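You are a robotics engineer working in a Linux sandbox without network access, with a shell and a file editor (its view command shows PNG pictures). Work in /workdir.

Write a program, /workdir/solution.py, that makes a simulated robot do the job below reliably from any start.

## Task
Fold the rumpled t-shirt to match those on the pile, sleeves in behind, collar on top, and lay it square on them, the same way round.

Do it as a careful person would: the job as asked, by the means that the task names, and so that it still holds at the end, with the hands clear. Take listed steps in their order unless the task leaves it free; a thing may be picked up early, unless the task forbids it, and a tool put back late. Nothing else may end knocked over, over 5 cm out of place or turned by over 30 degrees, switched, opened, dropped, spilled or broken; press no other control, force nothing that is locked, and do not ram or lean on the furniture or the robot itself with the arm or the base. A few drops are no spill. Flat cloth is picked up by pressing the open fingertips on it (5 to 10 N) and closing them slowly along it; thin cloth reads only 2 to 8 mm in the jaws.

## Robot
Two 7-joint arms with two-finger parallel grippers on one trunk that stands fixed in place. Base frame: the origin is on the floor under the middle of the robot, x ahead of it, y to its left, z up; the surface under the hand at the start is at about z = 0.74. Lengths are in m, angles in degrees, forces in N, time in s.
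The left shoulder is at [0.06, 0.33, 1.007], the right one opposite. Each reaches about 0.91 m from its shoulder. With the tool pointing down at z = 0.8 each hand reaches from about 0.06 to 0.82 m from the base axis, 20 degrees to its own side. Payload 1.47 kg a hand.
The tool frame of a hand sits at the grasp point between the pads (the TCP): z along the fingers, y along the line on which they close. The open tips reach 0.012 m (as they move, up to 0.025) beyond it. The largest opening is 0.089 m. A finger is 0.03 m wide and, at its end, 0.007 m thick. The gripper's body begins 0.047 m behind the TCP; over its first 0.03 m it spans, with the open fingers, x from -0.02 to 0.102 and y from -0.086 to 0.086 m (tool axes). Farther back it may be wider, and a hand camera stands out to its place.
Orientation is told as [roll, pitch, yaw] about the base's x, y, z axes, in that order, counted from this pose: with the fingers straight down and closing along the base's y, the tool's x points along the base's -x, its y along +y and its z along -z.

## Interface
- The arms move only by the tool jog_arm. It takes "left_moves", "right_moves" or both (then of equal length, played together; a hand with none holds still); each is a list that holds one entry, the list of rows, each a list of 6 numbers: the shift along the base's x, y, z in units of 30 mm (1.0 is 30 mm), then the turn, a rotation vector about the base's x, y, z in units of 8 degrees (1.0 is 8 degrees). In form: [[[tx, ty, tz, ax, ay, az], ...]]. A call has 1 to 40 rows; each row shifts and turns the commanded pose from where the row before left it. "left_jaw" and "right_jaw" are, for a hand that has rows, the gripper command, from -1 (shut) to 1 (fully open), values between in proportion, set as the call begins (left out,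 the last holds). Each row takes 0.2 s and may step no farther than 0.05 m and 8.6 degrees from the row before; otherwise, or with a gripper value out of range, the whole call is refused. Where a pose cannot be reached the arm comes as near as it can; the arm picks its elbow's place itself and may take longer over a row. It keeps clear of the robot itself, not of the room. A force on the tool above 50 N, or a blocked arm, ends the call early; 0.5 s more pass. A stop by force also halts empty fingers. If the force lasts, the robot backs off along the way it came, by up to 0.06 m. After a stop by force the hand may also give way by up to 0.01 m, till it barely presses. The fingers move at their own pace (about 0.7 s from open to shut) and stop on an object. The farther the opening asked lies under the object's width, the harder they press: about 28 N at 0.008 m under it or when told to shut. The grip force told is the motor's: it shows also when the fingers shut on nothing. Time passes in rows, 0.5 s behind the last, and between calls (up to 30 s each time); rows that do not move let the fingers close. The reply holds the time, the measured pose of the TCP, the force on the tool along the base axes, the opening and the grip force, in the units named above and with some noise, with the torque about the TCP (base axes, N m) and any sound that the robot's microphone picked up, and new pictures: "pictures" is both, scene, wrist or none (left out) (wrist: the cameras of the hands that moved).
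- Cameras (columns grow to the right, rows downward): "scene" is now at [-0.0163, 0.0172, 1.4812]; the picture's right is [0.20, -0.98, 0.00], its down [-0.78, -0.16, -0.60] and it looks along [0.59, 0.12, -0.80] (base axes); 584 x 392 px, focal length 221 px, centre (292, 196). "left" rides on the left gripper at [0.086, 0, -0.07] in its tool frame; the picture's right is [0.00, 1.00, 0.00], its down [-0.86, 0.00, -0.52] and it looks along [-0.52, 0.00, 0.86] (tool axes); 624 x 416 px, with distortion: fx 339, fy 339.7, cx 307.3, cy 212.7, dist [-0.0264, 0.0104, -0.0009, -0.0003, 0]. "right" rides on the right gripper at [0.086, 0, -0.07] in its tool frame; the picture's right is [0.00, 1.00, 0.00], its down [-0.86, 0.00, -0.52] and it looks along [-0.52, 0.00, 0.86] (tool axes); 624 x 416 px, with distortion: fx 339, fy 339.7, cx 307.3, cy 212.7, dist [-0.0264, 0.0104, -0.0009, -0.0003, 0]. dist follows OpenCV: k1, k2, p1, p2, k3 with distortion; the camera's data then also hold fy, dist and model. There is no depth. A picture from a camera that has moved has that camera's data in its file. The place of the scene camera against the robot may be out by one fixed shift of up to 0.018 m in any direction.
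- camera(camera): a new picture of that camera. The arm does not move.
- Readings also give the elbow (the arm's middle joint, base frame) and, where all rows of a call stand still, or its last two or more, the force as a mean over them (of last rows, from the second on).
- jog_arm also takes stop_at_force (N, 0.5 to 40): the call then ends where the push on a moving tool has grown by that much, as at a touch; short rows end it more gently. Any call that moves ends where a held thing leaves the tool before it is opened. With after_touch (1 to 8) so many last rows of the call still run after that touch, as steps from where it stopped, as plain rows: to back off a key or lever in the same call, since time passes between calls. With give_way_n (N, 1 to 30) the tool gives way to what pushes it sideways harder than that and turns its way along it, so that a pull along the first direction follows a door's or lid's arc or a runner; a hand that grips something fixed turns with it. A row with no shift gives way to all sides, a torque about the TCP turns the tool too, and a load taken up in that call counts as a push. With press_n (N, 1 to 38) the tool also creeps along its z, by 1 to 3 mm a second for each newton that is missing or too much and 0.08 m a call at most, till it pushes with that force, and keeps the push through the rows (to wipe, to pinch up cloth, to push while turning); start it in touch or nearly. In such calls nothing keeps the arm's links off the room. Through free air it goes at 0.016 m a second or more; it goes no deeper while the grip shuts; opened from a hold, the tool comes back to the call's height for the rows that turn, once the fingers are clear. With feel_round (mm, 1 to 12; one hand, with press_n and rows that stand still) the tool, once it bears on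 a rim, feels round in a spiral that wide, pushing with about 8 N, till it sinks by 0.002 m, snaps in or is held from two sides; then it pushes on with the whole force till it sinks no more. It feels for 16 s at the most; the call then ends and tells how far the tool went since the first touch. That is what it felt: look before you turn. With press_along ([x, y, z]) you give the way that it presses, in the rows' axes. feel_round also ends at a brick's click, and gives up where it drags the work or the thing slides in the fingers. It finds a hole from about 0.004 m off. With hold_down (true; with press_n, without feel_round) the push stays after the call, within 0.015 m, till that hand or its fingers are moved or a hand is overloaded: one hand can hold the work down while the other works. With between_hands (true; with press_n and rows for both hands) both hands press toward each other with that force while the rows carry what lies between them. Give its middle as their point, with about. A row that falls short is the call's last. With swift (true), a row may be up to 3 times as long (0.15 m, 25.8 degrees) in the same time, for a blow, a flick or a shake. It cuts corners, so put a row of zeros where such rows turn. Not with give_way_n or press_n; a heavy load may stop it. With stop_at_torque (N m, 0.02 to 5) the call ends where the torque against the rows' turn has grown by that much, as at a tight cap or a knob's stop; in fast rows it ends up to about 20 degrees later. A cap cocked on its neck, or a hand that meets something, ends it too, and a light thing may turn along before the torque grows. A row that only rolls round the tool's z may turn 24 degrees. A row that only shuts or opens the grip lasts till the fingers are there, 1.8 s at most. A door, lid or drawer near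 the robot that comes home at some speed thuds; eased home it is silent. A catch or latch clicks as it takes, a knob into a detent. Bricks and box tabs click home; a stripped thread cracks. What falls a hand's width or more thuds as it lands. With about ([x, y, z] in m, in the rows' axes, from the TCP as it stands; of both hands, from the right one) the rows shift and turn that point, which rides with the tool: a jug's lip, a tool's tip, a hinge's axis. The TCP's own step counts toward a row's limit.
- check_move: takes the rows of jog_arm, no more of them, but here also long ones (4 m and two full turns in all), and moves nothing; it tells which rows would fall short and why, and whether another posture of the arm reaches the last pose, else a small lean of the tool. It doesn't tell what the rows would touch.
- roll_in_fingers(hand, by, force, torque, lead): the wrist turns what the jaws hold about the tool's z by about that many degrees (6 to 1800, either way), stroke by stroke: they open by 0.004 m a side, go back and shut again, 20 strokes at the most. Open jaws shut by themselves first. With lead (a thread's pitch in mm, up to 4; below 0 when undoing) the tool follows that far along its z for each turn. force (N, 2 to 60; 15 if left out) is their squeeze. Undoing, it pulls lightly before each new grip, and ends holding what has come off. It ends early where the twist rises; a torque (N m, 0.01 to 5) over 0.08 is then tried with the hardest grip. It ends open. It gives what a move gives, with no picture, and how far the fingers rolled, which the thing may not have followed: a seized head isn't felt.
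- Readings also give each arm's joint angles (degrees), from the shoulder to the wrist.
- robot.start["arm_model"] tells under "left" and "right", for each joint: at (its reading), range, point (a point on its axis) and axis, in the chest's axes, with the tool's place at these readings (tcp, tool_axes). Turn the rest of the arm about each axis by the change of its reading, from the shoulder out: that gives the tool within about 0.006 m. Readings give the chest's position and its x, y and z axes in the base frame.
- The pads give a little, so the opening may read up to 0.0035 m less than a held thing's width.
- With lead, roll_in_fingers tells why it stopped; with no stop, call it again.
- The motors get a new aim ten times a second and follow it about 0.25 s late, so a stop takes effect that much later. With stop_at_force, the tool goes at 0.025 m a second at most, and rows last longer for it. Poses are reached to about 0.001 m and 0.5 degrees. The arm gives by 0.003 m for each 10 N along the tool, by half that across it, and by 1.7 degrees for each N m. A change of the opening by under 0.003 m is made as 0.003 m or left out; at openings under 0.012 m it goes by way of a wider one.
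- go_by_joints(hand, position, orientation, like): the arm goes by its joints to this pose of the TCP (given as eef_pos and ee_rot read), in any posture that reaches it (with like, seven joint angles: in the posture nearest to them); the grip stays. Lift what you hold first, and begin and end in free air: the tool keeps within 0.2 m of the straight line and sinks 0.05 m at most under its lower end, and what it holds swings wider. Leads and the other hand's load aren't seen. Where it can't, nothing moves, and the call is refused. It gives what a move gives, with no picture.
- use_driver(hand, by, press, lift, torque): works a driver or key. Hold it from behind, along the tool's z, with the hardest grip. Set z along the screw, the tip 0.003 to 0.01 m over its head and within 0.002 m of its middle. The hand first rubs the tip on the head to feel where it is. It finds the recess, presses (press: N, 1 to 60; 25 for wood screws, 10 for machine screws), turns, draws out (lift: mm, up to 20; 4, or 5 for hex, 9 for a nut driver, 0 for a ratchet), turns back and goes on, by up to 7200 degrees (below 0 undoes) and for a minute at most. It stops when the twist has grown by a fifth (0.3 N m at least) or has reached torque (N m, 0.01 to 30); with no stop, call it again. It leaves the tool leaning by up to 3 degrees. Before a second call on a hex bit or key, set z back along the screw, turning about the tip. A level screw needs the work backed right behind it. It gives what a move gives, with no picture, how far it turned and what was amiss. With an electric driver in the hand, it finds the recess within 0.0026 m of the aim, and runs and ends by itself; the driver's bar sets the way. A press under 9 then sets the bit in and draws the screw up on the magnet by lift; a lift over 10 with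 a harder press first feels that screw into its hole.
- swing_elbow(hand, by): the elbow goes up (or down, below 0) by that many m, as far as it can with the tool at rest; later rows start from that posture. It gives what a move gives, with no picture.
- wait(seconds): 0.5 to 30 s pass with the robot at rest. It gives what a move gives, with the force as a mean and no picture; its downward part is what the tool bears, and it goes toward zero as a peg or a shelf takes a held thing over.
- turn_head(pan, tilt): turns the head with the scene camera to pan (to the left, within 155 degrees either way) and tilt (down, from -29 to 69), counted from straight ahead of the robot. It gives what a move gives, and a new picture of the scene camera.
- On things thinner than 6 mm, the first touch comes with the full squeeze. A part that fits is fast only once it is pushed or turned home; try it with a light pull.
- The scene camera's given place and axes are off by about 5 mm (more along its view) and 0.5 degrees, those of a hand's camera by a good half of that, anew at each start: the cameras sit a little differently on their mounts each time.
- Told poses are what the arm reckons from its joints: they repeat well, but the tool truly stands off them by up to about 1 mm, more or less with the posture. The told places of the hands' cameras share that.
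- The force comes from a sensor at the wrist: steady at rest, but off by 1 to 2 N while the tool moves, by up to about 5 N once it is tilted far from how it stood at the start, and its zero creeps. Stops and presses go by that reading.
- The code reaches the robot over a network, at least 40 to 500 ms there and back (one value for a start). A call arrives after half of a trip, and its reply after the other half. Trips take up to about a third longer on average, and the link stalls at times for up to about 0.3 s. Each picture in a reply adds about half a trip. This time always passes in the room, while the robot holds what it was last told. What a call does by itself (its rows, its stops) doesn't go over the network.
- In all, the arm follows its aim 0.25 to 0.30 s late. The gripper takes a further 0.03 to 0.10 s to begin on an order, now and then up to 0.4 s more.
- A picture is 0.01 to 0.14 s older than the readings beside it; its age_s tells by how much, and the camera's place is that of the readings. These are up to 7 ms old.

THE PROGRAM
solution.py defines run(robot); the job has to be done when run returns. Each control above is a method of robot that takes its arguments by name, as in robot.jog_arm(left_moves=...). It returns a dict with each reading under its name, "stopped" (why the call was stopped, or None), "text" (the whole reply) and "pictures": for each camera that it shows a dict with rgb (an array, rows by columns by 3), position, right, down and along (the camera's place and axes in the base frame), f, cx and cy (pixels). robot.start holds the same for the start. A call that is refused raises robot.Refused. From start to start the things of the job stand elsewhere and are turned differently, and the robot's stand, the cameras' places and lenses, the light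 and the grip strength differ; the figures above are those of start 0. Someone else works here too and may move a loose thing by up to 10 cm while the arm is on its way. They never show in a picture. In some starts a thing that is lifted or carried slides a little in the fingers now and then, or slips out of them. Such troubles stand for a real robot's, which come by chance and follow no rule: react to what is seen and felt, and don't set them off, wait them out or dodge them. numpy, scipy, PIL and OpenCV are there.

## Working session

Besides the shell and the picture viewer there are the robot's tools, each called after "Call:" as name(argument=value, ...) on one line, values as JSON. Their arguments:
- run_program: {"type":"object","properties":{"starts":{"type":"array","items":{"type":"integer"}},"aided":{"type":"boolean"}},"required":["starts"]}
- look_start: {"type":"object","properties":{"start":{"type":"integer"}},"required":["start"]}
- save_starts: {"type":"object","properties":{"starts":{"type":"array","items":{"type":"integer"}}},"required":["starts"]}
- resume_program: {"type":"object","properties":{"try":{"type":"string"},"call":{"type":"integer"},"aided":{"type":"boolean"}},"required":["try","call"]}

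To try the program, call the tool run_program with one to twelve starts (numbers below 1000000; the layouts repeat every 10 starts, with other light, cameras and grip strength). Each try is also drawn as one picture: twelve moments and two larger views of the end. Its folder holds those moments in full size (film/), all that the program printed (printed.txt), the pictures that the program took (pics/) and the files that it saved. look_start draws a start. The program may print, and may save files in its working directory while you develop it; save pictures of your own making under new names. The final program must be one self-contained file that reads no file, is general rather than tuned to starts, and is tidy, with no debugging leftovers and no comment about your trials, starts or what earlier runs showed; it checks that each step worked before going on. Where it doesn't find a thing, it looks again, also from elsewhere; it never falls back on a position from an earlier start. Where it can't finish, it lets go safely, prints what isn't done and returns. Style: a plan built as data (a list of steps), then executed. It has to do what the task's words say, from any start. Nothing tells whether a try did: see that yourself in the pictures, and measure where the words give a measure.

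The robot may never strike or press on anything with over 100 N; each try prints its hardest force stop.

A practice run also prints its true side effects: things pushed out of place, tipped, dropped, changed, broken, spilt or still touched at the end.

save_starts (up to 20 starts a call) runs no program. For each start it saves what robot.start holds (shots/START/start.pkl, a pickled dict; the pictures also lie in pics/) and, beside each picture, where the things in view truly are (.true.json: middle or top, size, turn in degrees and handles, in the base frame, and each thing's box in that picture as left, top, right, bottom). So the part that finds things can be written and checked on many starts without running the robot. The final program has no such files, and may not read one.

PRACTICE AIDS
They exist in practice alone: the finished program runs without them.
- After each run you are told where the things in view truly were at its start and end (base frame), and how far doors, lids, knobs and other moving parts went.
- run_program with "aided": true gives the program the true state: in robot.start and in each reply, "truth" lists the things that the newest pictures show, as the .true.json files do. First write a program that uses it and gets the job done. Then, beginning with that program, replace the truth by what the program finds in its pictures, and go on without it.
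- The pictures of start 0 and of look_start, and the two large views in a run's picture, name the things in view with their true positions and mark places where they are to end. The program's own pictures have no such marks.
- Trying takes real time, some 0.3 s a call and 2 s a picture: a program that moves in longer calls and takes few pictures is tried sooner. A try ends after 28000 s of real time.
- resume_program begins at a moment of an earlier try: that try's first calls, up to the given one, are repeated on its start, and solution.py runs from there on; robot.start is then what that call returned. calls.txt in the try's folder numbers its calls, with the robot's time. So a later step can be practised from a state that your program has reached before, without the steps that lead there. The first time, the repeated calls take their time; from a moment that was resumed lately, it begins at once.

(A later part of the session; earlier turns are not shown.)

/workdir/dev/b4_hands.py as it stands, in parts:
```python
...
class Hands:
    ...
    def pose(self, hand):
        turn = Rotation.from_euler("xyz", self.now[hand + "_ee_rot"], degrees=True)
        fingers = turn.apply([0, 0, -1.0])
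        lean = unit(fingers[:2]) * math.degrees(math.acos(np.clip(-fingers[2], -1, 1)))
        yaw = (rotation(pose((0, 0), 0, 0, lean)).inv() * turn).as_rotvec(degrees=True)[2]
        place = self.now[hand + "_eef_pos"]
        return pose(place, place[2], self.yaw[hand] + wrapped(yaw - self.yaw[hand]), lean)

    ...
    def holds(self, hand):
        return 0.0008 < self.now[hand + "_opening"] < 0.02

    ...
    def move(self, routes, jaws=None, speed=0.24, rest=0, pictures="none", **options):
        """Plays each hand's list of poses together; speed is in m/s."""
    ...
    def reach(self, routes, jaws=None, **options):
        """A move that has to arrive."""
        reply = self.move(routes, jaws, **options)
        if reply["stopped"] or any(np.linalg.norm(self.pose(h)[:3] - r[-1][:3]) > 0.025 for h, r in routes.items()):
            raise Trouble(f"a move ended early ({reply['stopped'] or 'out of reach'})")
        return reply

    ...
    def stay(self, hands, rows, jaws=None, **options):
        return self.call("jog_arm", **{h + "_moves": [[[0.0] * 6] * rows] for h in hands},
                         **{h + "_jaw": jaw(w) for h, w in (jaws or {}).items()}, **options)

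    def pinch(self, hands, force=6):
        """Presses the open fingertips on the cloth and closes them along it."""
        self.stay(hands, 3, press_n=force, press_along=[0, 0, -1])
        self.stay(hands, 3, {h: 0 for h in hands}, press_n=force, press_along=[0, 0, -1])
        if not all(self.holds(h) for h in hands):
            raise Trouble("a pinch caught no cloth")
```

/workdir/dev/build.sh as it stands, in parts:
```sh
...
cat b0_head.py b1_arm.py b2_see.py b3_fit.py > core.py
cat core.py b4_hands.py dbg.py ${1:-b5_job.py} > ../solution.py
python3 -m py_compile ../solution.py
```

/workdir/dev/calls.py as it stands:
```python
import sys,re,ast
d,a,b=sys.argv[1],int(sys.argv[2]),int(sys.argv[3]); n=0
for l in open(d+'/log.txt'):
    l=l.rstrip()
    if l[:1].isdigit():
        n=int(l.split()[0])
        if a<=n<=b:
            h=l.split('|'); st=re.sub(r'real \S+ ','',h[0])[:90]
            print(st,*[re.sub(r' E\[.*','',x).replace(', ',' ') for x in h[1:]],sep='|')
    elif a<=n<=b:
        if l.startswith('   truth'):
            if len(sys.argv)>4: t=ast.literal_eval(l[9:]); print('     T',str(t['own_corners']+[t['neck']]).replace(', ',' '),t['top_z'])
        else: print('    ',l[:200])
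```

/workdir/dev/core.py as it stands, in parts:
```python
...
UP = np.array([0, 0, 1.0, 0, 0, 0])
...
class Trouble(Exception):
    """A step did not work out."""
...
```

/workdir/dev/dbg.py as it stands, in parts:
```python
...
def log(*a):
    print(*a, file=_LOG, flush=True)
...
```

View /tmp/m.png

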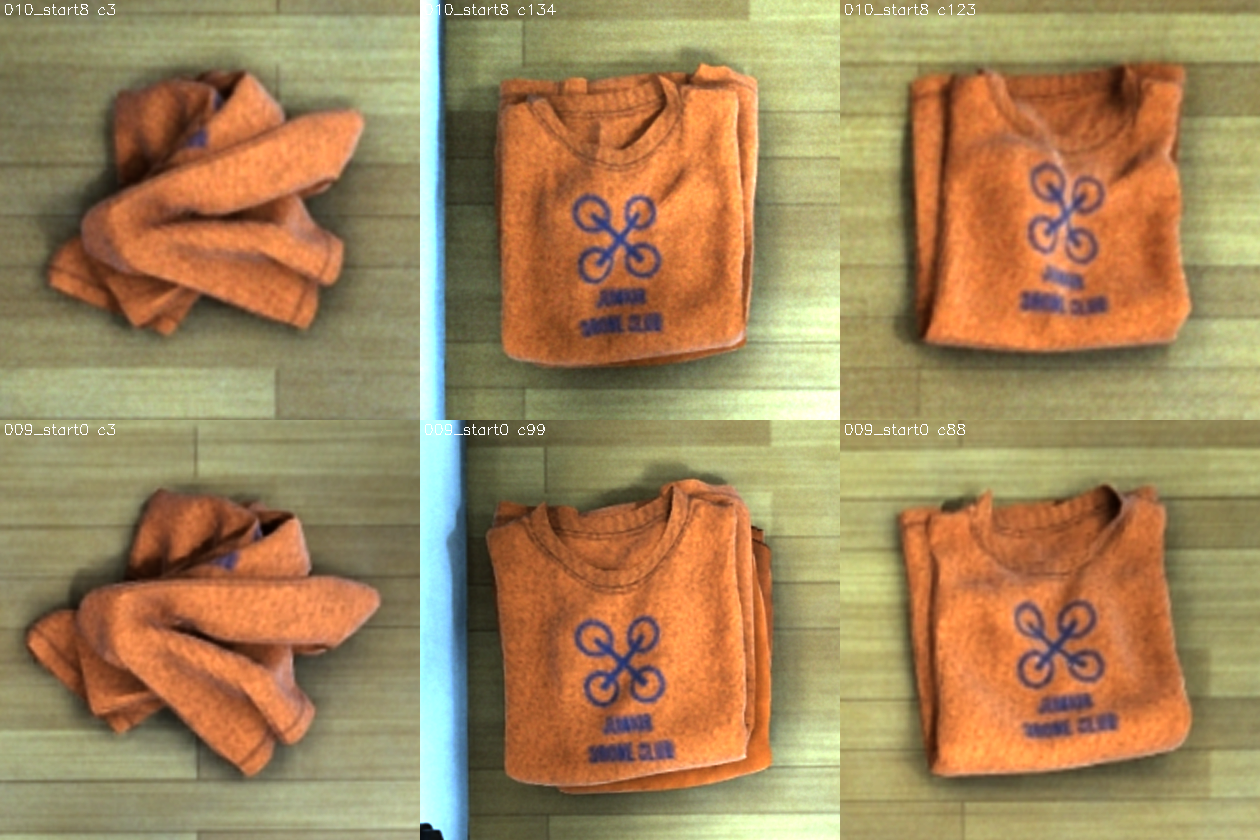

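```bash
cd /workdir/dev; python3 metrics.py ../runs/010_start*; python3 zoom.py 400 4 0.3 0.745 010_start0:4 010_start1:4 010_start2:4 010_start3:4 010_start4:4 010_start6:4 010_start7:4 010_start8:4; grep -c truth ../runs/010_start8/log.txt; grep -n "truth" ../runs/010_start8/log.txt | tail -12 | cut -c1-420
```

```text
0   | lay0 -0.187/z15 +0.173/z13 top22 | lay2 -0.165/z14 +0.169/z13 top20 | lay4 -0.237/z4 +0.166/z12 top27 | side -0.005/z26 +0.160/z12 top26 | side -0.050/z21 -0.017/z12 top34 | collar  top45
1   | lay1 -0.236/z8 +0.257/z12 top24 | lay3 -0.227/z16 +0.173/z1 top33 | lay5 -0.185/z1 +0.204/z5 top34 | side -0.034/z24 +0.198/z5 top35 | side -0.030/z26 +0.022/z17 top39 | collar  top47
11  | run_path>.Trouble: the cloth is not in the fingers
15  | lay5 -0.208/z4 +0.189/z12 top22 | lay3 -0.196/z2 +0.195/z15 top23 | lay1 -0.211/z5 +0.178/z15 top26 | side -0.004/z15 +0.169/z15 top35 | side -0.002/z41 -0.001/z18 top46 | collar  top49
2   | lay2 -0.146/z1 +0.259/z16 top32 | RETRY a move ended early (out of reach) | n_path>.Trouble: a move ended early (out of reach)
3   | lay3 -0.165/z2 +0.244/z2 top40 | RETRY a move ended early (out of reach) | n_path>.Trouble: a move ended early (out of reach)
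4   | lay4 -0.144/z3 +0.177/z12 top24 | lay0 -0.183/z4 +0.171/z13 top25 | lay2 -0.182/z2 +0.179/z12 top46 | lay4 -0.173/z15 +0.161/z11 top27 | side -0.002/z23 +0.155/z11 top33 | side -0.043/z33 -0.005/z11 top42 | collar  top48
5   | lay5 -0.164/z16 +0.171/z15 top21 | lay1 -0.178/z15 +0.150/z11 top44 |  tool; the commanded pose is now the measured one) |  tool; the commanded pose is now the measured one)
6   | lay0 -0.142/z5 +0.174/z14 top21 | lay4 -0.142/z4 +0.174/z12 top29 | lay2 -0.192/z5 +0.175/z13 top41 | side -0.038/z15 +0.165/z13 top34 | side -0.052/z13 -0.039/z35 top43 | collar  top51
7   | lay1 -0.132/z5 +0.178/z12 top25 | lay5 -0.160/z9 +0.147/z13 top27 | lay3 -0.246/z2 +0.157/z10 top29 | side -0.022/z27 +0.149/z10 top36 | side -0.034/z29 -0.032/z30 top37 | collar  top48
8   | lay2 -0.133/z3 +0.179/z13 top29 | lay0 -0.155/z3 +0.171/z12 top20 | lay4 -0.168/z4 +0.170/z12 top20 | side -0.055/z13 +0.161/z12 top31 | side -0.052/z14 -0.023/z34 top41 | collar  top41
9   |  tool; the commanded pose is now the measured one) |  tool; the commanded pose is now the measured one)
142
308:   truth {'centre': [0.612, 0.43, 0.77], 'corners': [[0.472, 0.449, 0.773], [0.587, 0.275, 0.743], [0.765, 0.404, 0.744], [0.648, 0.526, 0.82]], 'top_z': 0.858, 'own_corners': [[0.723, 0.373, 0.751], [0.627, 0.304, 0.749], [0.631, 0.419, 0.748], [0.627, 0.456, 0.762]], 'lies_open': 0.24, 'neck': [0.679, 0.355, 0.749]}
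309:   piletruth {'centre': [0.505, 0.607, 0.771], 'size': [0.215, 0.244, 0.021], 'yaw': -89.0, 'tilt': 0, 'foot_top_z': [0.761, 0.781]}
310:   piletruth {'centre': [0.513, 0.612, 0.75], 'size': [0.215, 0.244, 0.021], 'yaw': -91.0, 'tilt': 0, 'foot_top_z': [0.738, 0.762]}
312:   truth {'centre': [0.5, 0.619, 0.792], 'corners': [[0.416, 0.71, 0.792], [0.409, 0.516, 0.789], [0.625, 0.506, 0.771], [0.619, 0.722, 0.78]], 'top_z': 0.819, 'own_corners': [[0.618, 0.669, 0.787], [0.624, 0.552, 0.784], [0.527, 0.622, 0.79], [0.493, 0.642, 0.788]], 'lies_open': 0.27, 'neck': [0.606, 0.634, 0.788]}
313:   piletruth {'centre': [0.497, 0.619, 0.771], 'size': [0.215, 0.244, 0.021], 'yaw': -83.0, 'tilt': 0, 'foot_top_z': [0.761, 0.781]}
314:   piletruth {'centre': [0.513, 0.613, 0.75], 'size': [0.215, 0.244, 0.021], 'yaw': -91.0, 'tilt': 0, 'foot_top_z': [0.738, 0.762]}
316:   truth {'centre': [0.501, 0.619, 0.793], 'corners': [[0.396, 0.708, 0.805], [0.409, 0.516, 0.789], [0.625, 0.506, 0.77], [0.619, 0.722, 0.78]], 'top_z': 0.819, 'own_corners': [[0.618, 0.669, 0.786], [0.625, 0.552, 0.785], [0.527, 0.622, 0.789], [0.493, 0.642, 0.789]], 'lies_open': 0.28, 'neck': [0.607, 0.634, 0.787]}
318:   truth {'centre': [0.501, 0.619, 0.793], 'corners': [[0.396, 0.708, 0.805], [0.409, 0.516, 0.789], [0.625, 0.506, 0.77], [0.619, 0.722, 0.78]], 'top_z': 0.819, 'own_corners': [[0.618, 0.669, 0.786], [0.625, 0.552, 0.785], [0.527, 0.622, 0.789], [0.493, 0.642, 0.789]], 'lies_open': 0.28, 'neck': [0.607, 0.634, 0.787]}
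321:   truth {'centre': [0.501, 0.619, 0.793], 'corners': [[0.396, 0.708, 0.805], [0.409, 0.516, 0.789], [0.625, 0.506, 0.77], [0.619, 0.722, 0.78]], 'top_z': 0.819, 'own_corners': [[0.618, 0.669, 0.786], [0.625, 0.552, 0.785], [0.527, 0.622, 0.789], [0.493, 0.642, 0.789]], 'lies_open': 0.28, 'neck': [0.607, 0.634, 0.787]}
323:   truth {'centre': [0.501, 0.619, 0.793], 'corners': [[0.396, 0.708, 0.805], [0.409, 0.516, 0.789], [0.625, 0.506, 0.77], [0.619, 0.722, 0.78]], 'top_z': 0.819, 'own_corners': [[0.618, 0.669, 0.786], [0.625, 0.552, 0.785], [0.527, 0.622, 0.789], [0.493, 0.642, 0.789]], 'lies_open': 0.28, 'neck': [0.607, 0.634, 0.787]}
324:   piletruth {'centre': [0.497, 0.619, 0.771], 'size': [0.215, 0.244, 0.021], 'yaw': -83.0, 'tilt': 0, 'foot_top_z': [0.761, 0.781]}
325:   piletruth {'centre': [0.513, 0.613, 0.75], 'size': [0.215, 0.244, 0.021], 'yaw': -91.0, 'tilt': 0, 'foot_top_z': [0.738, 0.762]}
```

View /tmp/m.png

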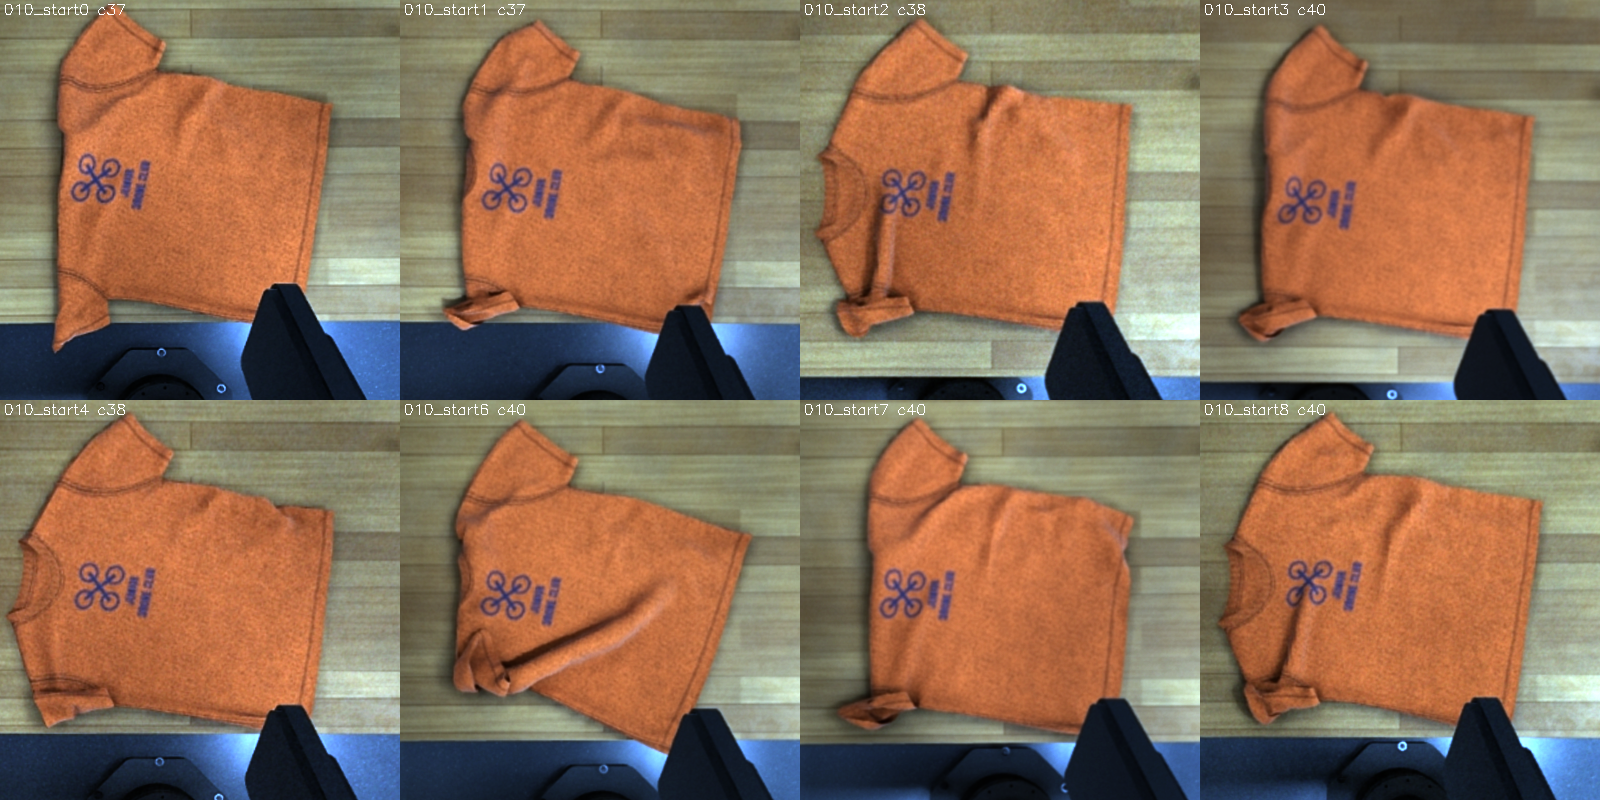

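```bash
cd /workdir/dev; python3 zoom.py 400 4 0.3 0.745 010_start0:5 010_start6:5 009_start0:5 009_start6:5 009_start1:5 009_start2:5 009_start7:5 009_start9:5
```

```text
Traceback (most recent call last):
  File "/workdir/dev/zoom.py", line 8, in <module>
    n,f=pics(d)[int(i.rstrip('r'))]
        ~~~~~~~^^^^^^^^^^^^^^^^^^^^
IndexError: list index out of range
```

View /tmp/m.png

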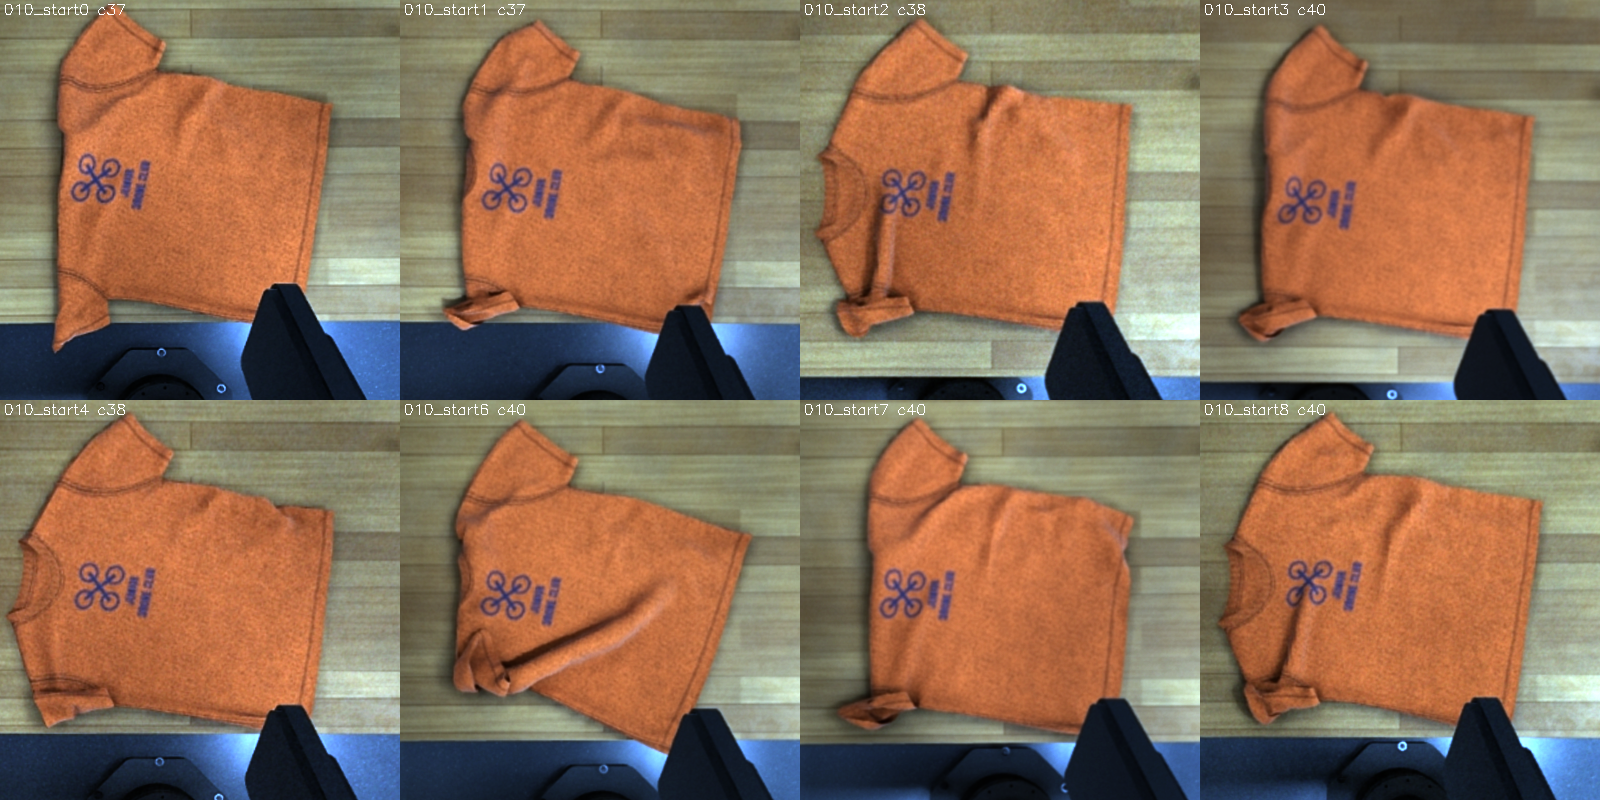

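```bash
cd /workdir/dev; python3 metrics.py ../runs/009_start*; python3 zoom.py 380 4 0.3 0.745 010_start0:5 010_start6:5 009_start0:5 009_start6:5 010_start8:7,8,9,10
```

```text
0   | side +0.040/z7 +0.189/z11 top26 | side -0.033/z14 +0.046/z11 top29
1   | RETRY a move ended early (out of reach) | n_path>.Trouble: a move ended early (out of reach)
11  | RETRY a move ended early (out of reach) | n_path>.Trouble: a move ended early (out of reach)
15  | RETRY a move ended early (out of reach) | n_path>.Trouble: a move ended early (out of reach)
2   | RETRY a move ended early (out of reach) | n_path>.Trouble: a move ended early (out of reach)
3  
4   | RETRY a move ended early (out of reach) | n_path>.Trouble: a move ended early (out of reach)
5   | RETRY a move ended early (out of reach) | n_path>.Trouble: a move ended early (out of reach)
6   | side -0.055/z12 +0.163/z12 top40 | side -0.062/z12 -0.026/z41 top48
7   | RETRY a move ended early (out of reach) | n_path>.Trouble: a move ended early (out of reach)
8   | RETRY a move ended early (out of reach) | n_path>.Trouble: a move ended early (out of reach)
9   | side -0.043/z10 +0.166/z13 top36 | side -0.053/z12 -0.032/z43 top47
```

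View /tmp/m.png

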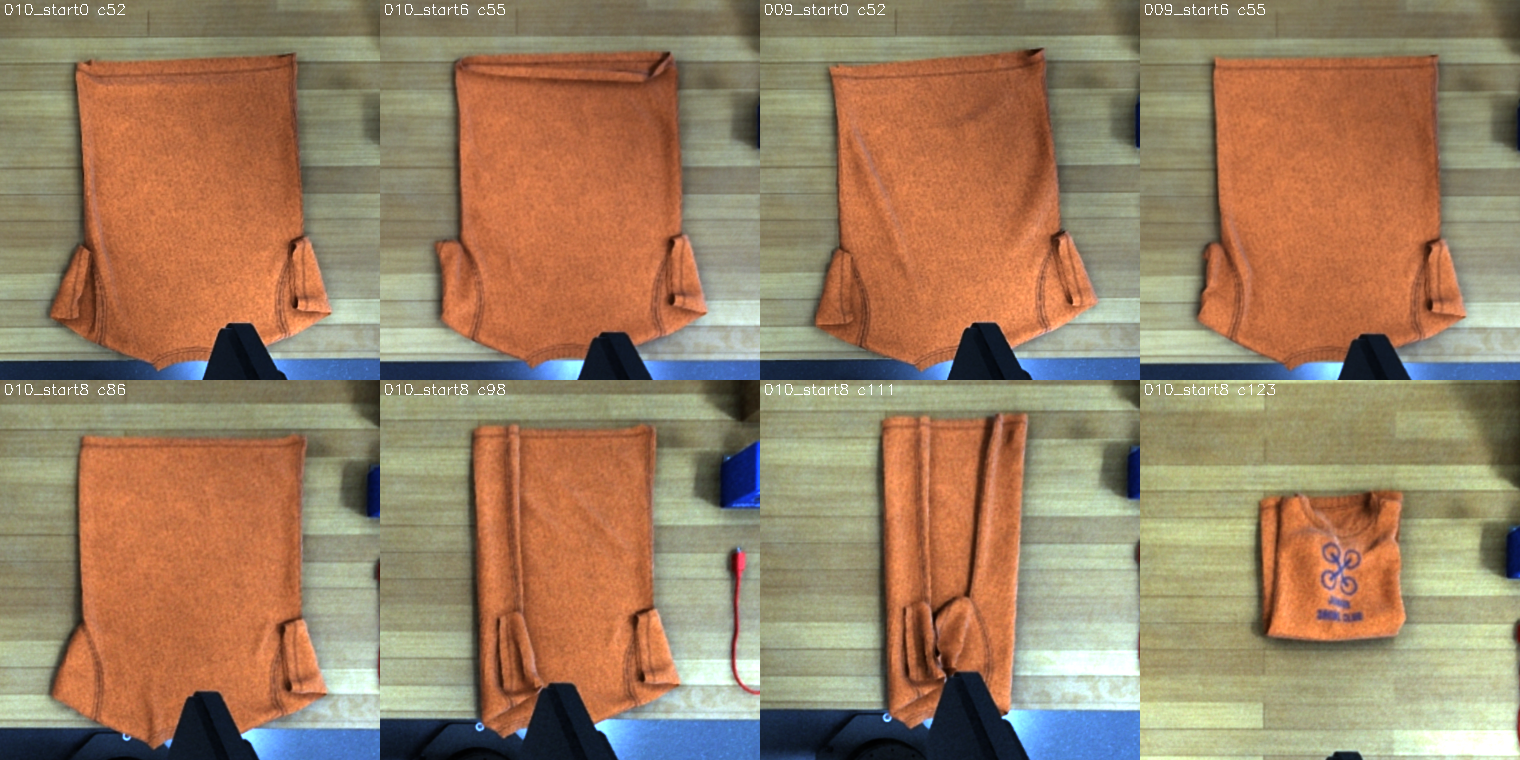

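```bash
cd /workdir/dev; cat > grips.py <<'E'
import sys,re
for d in sys.argv[1:]:
    rows=[]
    for l in open(d+'/log.txt'):
        if l[:1].isdigit():
            t=float(l.split()[3]); o=[float(x) for x in re.findall(r' o([\d.]+) g',l)]; g=[float(x) for x in re.findall(r' g(-?[\d.]+) E',l)]
            rows.append((int(l.split()[0]),t,o,g))
    s=d.split('/')[-1]+': '
    for i in range(1,len(rows)-1):
        a,b,c=rows[i-1:i+2]
        hs=[k for k in (0,1) if a[2][k]>0.02 and b[2][k]<0.02]
        if hs: s+='c%d %.1fs '%(b[0],b[1]-a[1])+' '.join('%.1f/%.0f>%.1f/%.0f'%(b[2][k]*1000,b[3][k],c[2][k]*1000,c[3][k]) for k in hs)+' | '
    print(s)
E
python3 grips.py ../runs/010_start{0,1,5,6,8,9,11}; grep -h "^box\|^pile " ../runs/010_start{0,1,7,8,15}/log.txt ../runs/009_start0/log.txt | cut -c1-110
```

```text
010_start0: c15 3.0s 4.1/28>4.1/28 4.8/28>4.4/28 | c29 3.0s 4.4/28>4.1/28 3.6/28>3.6/28 | c43 2.6s 2.7/28>2.7/28 3.2/28>2.7/28 | c58 6.5s 2.4/28>2.4/28 3.2/6>2.7/5 | c74 2.0s 2.0/28>2.0/28 2.7/28>2.7/28 | c89 6.4s 2.4/28>2.4/28 3.2/9>3.2/9 | c101 2.5s 3.2/28>3.2/28 2.4/28>2.4/28 | c113 6.4s 4.4/5>4.1/5 5.3/7>4.8/4 | c124 3.0s 7.1/21>6.8/20 | 
010_start1: c15 2.9s 4.3/20>4.3/20 4.3/21>4.3/21 | c29 2.4s 4.1/21>4.1/21 3.2/21>3.2/21 | c43 6.3s 4.1/21>3.6/21 3.6/7>3.2/6 | c58 1.9s 2.0/21>2.0/21 2.4/20>2.0/21 | c73 6.2s 2.8/4>2.4/3 4.1/4>3.6/2 | c88 2.1s 3.6/21>3.2/21 3.6/21>3.2/21 | c100 6.2s 3.6/7>2.8/5 3.2/21>3.2/20 | c112 2.0s 3.6/20>3.6/21 3.2/21>2.8/20 | c123 2.4s 6.0/16>5.6/15 | 
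010_start5: c16 6.3s 6.5/3>4.3/24 5.9/17>5.6/15 | c31 2.3s 4.0/24>4.0/24 3.1/24>3.1/24 | c46 2.5s 2.8/24>2.8/24 4.0/24>3.7/24 | c61 6.4s 3.1/24>3.1/24 3.7/7>3.1/5 | c76 6.4s 2.8/3>0.0/19 2.5/24>2.5/24 | 
010_start6: c16 6.0s 4.3/3>3.3/28 2.6/28>2.6/28 | c31 2.2s 4.0/28>3.6/28 3.6/28>3.3/28 | c46 6.0s 4.0/8>3.6/8 2.3/28>2.3/28 | c61 1.6s 2.0/28>1.7/28 2.0/28>2.0/28 | c76 1.7s 2.0/28>1.7/28 2.3/28>2.3/28 | c92 2.0s 2.0/28>2.0/28 2.6/28>2.3/28 | c104 2.2s 3.6/28>3.6/28 2.6/28>2.6/28 | c117 6.1s 5.3/5>3.3/28 4.0/28>4.0/28 | c128 2.3s 7.9/24>7.6/23 | 
010_start8: c16 6.0s 5.3/7>4.7/7 4.5/28>4.5/28 | c31 6.1s 6.7/4>4.0/29 3.2/28>3.2/28 | c46 6.0s 3.5/9>3.2/8 3.2/11>3.2/11 | c62 1.6s 2.5/28>2.5/28 2.5/28>2.5/28 | c77 2.2s 2.0/28>1.5/28 2.0/28>2.0/28 | c92 1.8s 2.5/28>2.5/27 2.7/28>2.7/28 | c104 2.2s 4.0/28>4.0/28 2.5/28>2.5/28 | c117 6.0s 2.7/28>2.7/28 6.0/6>3.5/28 | c128 2.2s 7.3/24>6.7/23 | 
010_start9: c16 2.9s 4.1/20>4.1/20 4.8/12>4.3/20 | c31 2.2s 3.6/20>3.1/20 3.6/20>3.6/20 | c46 2.2s 1.2/20>0.0/16 1.9/20>1.9/20 | 
010_start11: c15 2.2s 3.6/28>3.6/28 4.0/28>4.0/28 | c29 6.1s 5.6/5>5.6/4 4.8/3>4.4/3 | 
pile [0.554 0.512] [0.228 0.208] 0.0 0.006000000000000061 print [0.51176683 0.5184201 ]
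box [0.573 0.004] [0.474 0.212] -1.5586333175549498 fill 1.00 jut 0.013
box [0.7 0. ] [0.226 0.219] -2.05863331755495 fill 0.99 jut 0.004
pile [0.55400329 0.53068586] [0.25984868 0.23454806] 1.5 0.008583018041130486 print [0.51508191 0.52138074]
pile [0.6   0.609] [0.228 0.206] 0.0 0.0040000000000000036 print [0.55717464 0.61568409]
box [0.621 0.086] [0.473 0.2  ] 0.7910129610087893 fill 0.98 jut 0.011
box [0.753 0.091] [0.232 0.211] 1.7910129610087893 fill 0.96 jut 0.015
pile [0.59961821 0.62535768] [0.25874791 0.22447905] 7.0 0.016552847367907603 print [0.59378058 0.60904676]
pile [0.50204922 0.60669128] [0.22927409 0.20783406] -1.5 0.006494863090541023 print [0.46055779 0.61297773]
box [0.548 0.059] [0.468 0.219] 2.489024351355738 fill 0.98 jut 0.014
box [0.671 0.065] [0.218 0.222] 3.489024351355738 fill 1.00 jut 0.011
pile [0.50402963 0.61335337] [0.24903811 0.23215022] -2.5 0.0049672371192375775 print [0.47831434 0.61006066]
pile [0.505 0.609] [0.23  0.206] 0.0 0.0040000000000000036 print [0.46276271 0.61594068]
box [0.521 0.06 ] [0.477 0.212] -1.8154511951289578 fill 0.98 jut 0.014
box [0.654 0.057] [0.227 0.211] 1.1845488048710422 fill 1.00 jut 0.005
pile [0.507 0.619] [0.25  0.222] 0.0 0.008000000000000007 print [0.46852729 0.62671785]
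pile [0.50688857 0.35584422] [0.23326328 0.21351997] -1.5 0.0056907072385231905 print [0.46451072 0.3631384 ]
box [ 0.525 -0.064] [0.482 0.21 ] 1.8101335809959664 fill 0.98 jut 0.011
box [ 0.658 -0.061] [0.228 0.212] 0.8101335809959664 fill 0.99 jut 0.007
pile [0.51028326 0.36341004] [0.26275691 0.24301233] 3.0 0.012631271802309371 print [0.48877245 0.38627864]
pile [0.554 0.512] [0.228 0.208] 0.0 0.006000000000000061 print [0.51188778 0.5186493 ]
box [ 0.583 -0.015] [0.479 0.204] 2.5082905897045293 fill 0.99 jut 0.012
box [ 0.709 -0.007] [0.22 0.21] 5.508290589704529 fill 0.99 jut 0.008
pile [0.55762244 0.53517835] [0.25197159 0.23638194] 1.5 0.013318089576572323 print [0.51665116 0.54392248]
```

```bash
cd /workdir/dev; cp b5_job.py old_b5_010.py; python3 - <<'E'
import re
s=open('b4_hands.py').read()
s=s.replace('''        if not all(self.holds(h) for h in hands):
            raise Trouble("a pinch caught no cloth")
''','''        weak = lambda: [h for h in hands if self.now[h + "_gripper_force"] < 12]
        if weak():
            log("weak", weak())
            self.move({h: [self.pose(h) + UP * 0.004] for h in hands}, {h: 0 for h in hands}, rest=2)
        if weak():
            log("still weak", weak())
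            again = weak()
            self.stay(again, 2, {h: 0.014 for h in again}, press_n=force, press_along=[0, 0, -1])
            self.stay(again, 3, {h: 0 for h in again}, press_n=force, press_along=[0, 0, -1])
        if not all(self.holds(h) for h in hands):
            raise Trouble("a pinch caught no cloth")
''')
s=s.replace('''        reply = self.move(routes, jaws, **options)
        if reply["stopped"] or any(np.linalg.norm(self.pose(h)[:3] - r[-1][:3]) > 0.025 for h, r in routes.items()):
''','''        reply = self.move(routes, jaws, **options)
        if reply["stopped"] or any(np.linalg.norm(self.pose(h)[:3] - r[-1][:3]) > 0.025 for h, r in routes.items()):
''')
open('b4_hands.py','w').write(s)
E
python3 calls.py ../runs/010_start2 44 58 | cut -c1-330
```

```text
44 jog_arm t 116.1 stop None |l [0.3344 -0.1155 0.7687] [-0.3 0.3 174.9] F[-0.2 2.4 6.0] o0.0029 g24.5|r [0.6387 -0.1417 0.7671] [-0.3 0.3 174.9] F[-0.9 0.5 6.1] o0.0024 g24.9
45 jog_arm t 118.9 stop None |l [0.4989 0.1526 1.2361] [0.0 0.0 90.1] F[-0.1 -0.2 -0.4] o0.0029 g24.8|r [0.4994 -0.1538 1.2359] [0.3 -0.5 89.9] F[-0.3 0.4 -0.3] o0.0024 g24.7
46 jog_arm t 120.9 stop stopped in row 1 (right hand): the force on the tool changed by as|l [0.4982 0.171 1.2365] [0.1 0.2 90.0] F[-0.1 -2.9 -0.2] o0.0029 g25.1|r [0.499 -0.1716 1.2376] [0.1 -0.9 90.1] F[-0.3 2.9 -0.5] o0.0024 g24.6
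     span 0.3306026999309842
47 jog_arm t 129.9 stop None |l [0.573 0.1655 0.9105] [0.2 -0.3 90.0] F[-0.3 -1.4 -0.3] o0.0029 g24.5|r [0.5726 -0.1651 0.9098] [0.0 0.5 89.7] F[-0.1 1.3 -0.2] o0.0024 g24.3
48 jog_arm t 132.2 stop None |l [0.6612 0.1658 0.8314] [0.2 -0.3 90.0] F[-0.2 -1.5 -0.2] o0.0029 g24.7|r [0.6604 -0.1655 0.8293] [0.1 0.5 89.7] F[-0.2 1.1 -0.1] o0.0024 g24.8
49 jog_arm t 133.4 stop None |l [0.7406 0.1648 0.7867] [0.1 -0.3 90.0] F[-0.2 -1.3 0.7] o0.0029 g25.1|r [0.7404 -0.1643 0.7866] [-0.1 0.1 89.9] F[0.0 1.5 0.8] o0.0024 g25.6
50 jog_arm t 135.8 stop None |l [0.759 0.166 0.8427] [-0.1 0.4 90.0] F[-0.1 -0.4 -0.2] o0.0595 g0.0|r [0.7595 -0.1671 0.8439] [0.0 0.1 90.3] F[-0.3 -0.2 -0.1] o0.0595 g0.0
51 jog_arm t 138.2 stop None |l [0.661 0.1981 1.0078] [0.1 -0.2 90.0] F[-0.1 0.0 -0.1] o0.0595 g0.0|r [0.66 -0.1649 1.0074] [0.2 0.2 89.8] F[0.1 -0.2 0.2] o0.0595 g0.1
52 go_by_joints t 142.2 stop None |l [0.3407 0.2076 1.2996] [-0.3 42.0 179.7] F[0.1 0.0 -0.2] o0.0595 g0.1|r [0.66 -0.165 1.0077] [0.2 0.2 89.8] F[-0.5 -0.1 0.0] o0.0595 g0.0
53 go_by_joints t 145.5 stop None |l [0.3403 0.2079 1.3] [-0.3 42.0 179.7] F[0.0 0.1 -0.2] o0.0595 g0.0|r [0.3405 -0.1324 1.3005] [-0.2 42.1 179.9] F[-0.3 0.1 -0.1] o0.0595 g0.0
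54 jog_arm t 147.0 stop None |l [0.3403 0.2079 1.3] [-0.3 42.0 179.7] F[-0.1 0.1 -0.2] o0.0883 g0.1|r [0.3405 -0.1324 1.3003] [-0.2 42.1 179.9] F[-0.2 0.3 0.1] o0.0888 g0.1
     area 0.1687 print 0.0
     fit [0.744 0.015] -176.7 miss 0.0044 warp 0.0140 overlap 0.920
     LAY 4
     risk 0.0 {'left': (np.int64(0), [12.0, 29.0, 0.0, 71.0, -0.0, 80.0, -75.0]), 'right': (np.int64(180), [19.0, 35.0, -0.0, 62.0, 0.0, 84.0, -63.0])}
55 go_by_joints t 150.9 stop None |l [0.6601 0.1981 1.0096] [0.0 0.0 92.4] F[-0.1 -0.1 0.1] o0.0883 g0.1|r [0.3404 -0.1324 1.3004] [-0.2 42.1 179.9] F[0.0 0.2 0.2] o0.0888 g0.1
56 go_by_joints t 154.0 stop None |l [0.6604 0.1981 1.01] [-0.1 0.0 92.5] F[0.1 -0.1 0.1] o0.0883 g0.0|r [0.6608 -0.1223 1.0098] [-0.1 -0.1 -97.5] F[-0.3 -0.1 -0.1] o0.0888 g0.0
57 jog_arm t 155.7 stop None |l [0.7456 0.1652 0.8295] [-0.2 0.1 92.4] F[0.2 -0.1 1.4] o0.0304 g0.1|r [0.7568 -0.1145 0.8323] [0.3 15.0 -97.4] F[0.2 0.8 1.5] o0.0296 g0.0
58 jog_arm t 157.1 stop None |l [0.7435 0.1658 0.77] [0.3 -0.1 92.3] F[0.1 -0.2 0.9] o0.0304 g0.0|r [0.7553 -0.1165 0.7702] [-0.4 15.3 -98.1] F[0.1 -0.5 0.7] o0.0296 g0.0
```

```bash
cd /workdir/dev; python3 calls.py ../runs/010_start2 62 72 | cut -c1-300; grep -m2 -A1 "joint 4" ../runs/010_start2/log.txt | cut -c1-700
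```

```text
62 jog_arm t 165.9 stop stopped in row 1 (right hand): the force on the tool changed by as|l [0.5005 0.1654 1.2357] [0.0 -0.3 90.1] F[-0.2 -2.4 -0.2] o0.0019 g24.9|r [0.5001 -0.165 1.2351] [-0.1 -0.2 -100.1] F[-0.1 2.7 0.1] o0.0029 g25.0
     span 0.31840078692400237
63 jog_arm t 173.6 stop None |l [0.6588 0.1588 0.8312] [0.1 0.1 89.7] F[-0.4 -1.1 -0.4] o0.0019 g24.6|r [0.6595 -0.1606 0.8308] [0.0 -0.1 -99.7] F[-0.5 1.4 0.0] o0.0029 g24.5
64 jog_arm t 175.1 stop None |l [0.7404 0.1602 0.7844] [-0.1 0.2 90.2] F[-0.2 -0.9 -0.1] o0.0019 g24.8|r [0.7396 -0.1588 0.7845] [0.0 0.0 -100.1] F[-0.3 1.1 -0.4] o0.0029 g24.9
65 jog_arm t 177.2 stop None |l [0.759 0.1591 0.8449] [-0.1 -0.3 90.2] F[-0.1 -0.1 0.2] o0.06 g0.1|r [0.7591 -0.1599 0.8461] [0.2 0.1 -100.2] F[-0.3 0.1 0.1] o0.06 g0.1
66 jog_arm t 178.5 stop None |l [0.7335 0.1697 0.8912] [0.2 -0.2 89.8] F[-0.1 -0.1 0.0] o0.06 g0.0|r [0.7264 -0.1597 0.8983] [0.0 0.0 -100.1] F[-0.4 -0.3 -0.9] o0.06 g0.1
        text ['left hand out of reach, approached as far as the arm can: row 1 (row 1: joint 4 at its end (1 is at the shoulder); short by 0.011 m and 0.0 degrees)']
     RETRY a move ended early (out of reach)
     ERR Traceback (most recent call last):
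       File "solution.py", line 817, in run
         attempt(robot)
         ~~~~~~~^^^^^^^
       File "solution.py", line 788, in attempt
         pinched(J, J.lay_out, fit)
         ~~~~~~~^^^^^^^^^^^^^^^^^^^
       File "solution.py", line 759, in pinched
         step(*args, *V["pinch"])
         ~~~~^^^^^^^^^^^^^^^^^^^^
       File "solution.py", line 654, in lay_out
         self.spread(self.edge_grip(a - along * 0.02, out, inset), self.edge_grip(b + along * 0.02, out, inset), self.centre, width=width, away=True)
         ~~~~~~~~~~~^^^^^^^^^^^^^^^^^^^^^^^^^^^^^^^^^^^^^^^^^^^^^^^^^^^^^^^^^^^^^^^^^^^^^^^^^^^^^^^^^^^^^^^^^^^^^^^^^^^^^^^^^^^^^^^^^^^^^^^^^^^^^^^^^
       File "solution.py", line 622, in spread
         self.let_go(routes, (0.02 if away else -0.02, 0), 0.06)
         ~~~~~~~~~~~^^^^^^^^^^^^^^^^^^^^^^^^^^^^^^^^^^^^^^^^^^^^
       File "solution.py", line 589, in let_go
         self.hands.reach({h: [self.aloft(h, r[-1])] for h, r in routes.items()}, speed=0.45)
         ~~~~~~~~~~~~~~~~^^^^^^^^^^^^^^^^^^^^^^^^^^^^^^^^^^^^^^^^^^^^^^^^^^^^^^^^^^^^^^^^^^^^
       File "solution.py", line 466, in reach
         raise Trouble(f"a move ended early ({reply['stopped'] or 'out of reach'})")
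     <run_path>.Trouble: a move ended early (out of reach)
     
   text ['left hand out of reach, approached as far as the arm can: row 1 (row 1: joint 4 at its end (1 is at the shoulder); short by 0.011 m and 0.0 degrees)']
   truth {'centre': [0.505, -0.008, 0.745], 'corners': [[0.349, 0.191, 0.746], [0.349, -0.205, 0.767], [0.765, -0.178, 0.743], [0.761, 0.176, 0.742]], 'top_z': 0.774, 'own_corners': [[0.761, 0.165, 0.742], [0.762, -0.167, 0.751], [0.392, -0.187, 0.741], [0.384, 0.144, 0.744]], 'lies_open': 0.92, 'neck': [0.281, 0.001, 0.742]}
```

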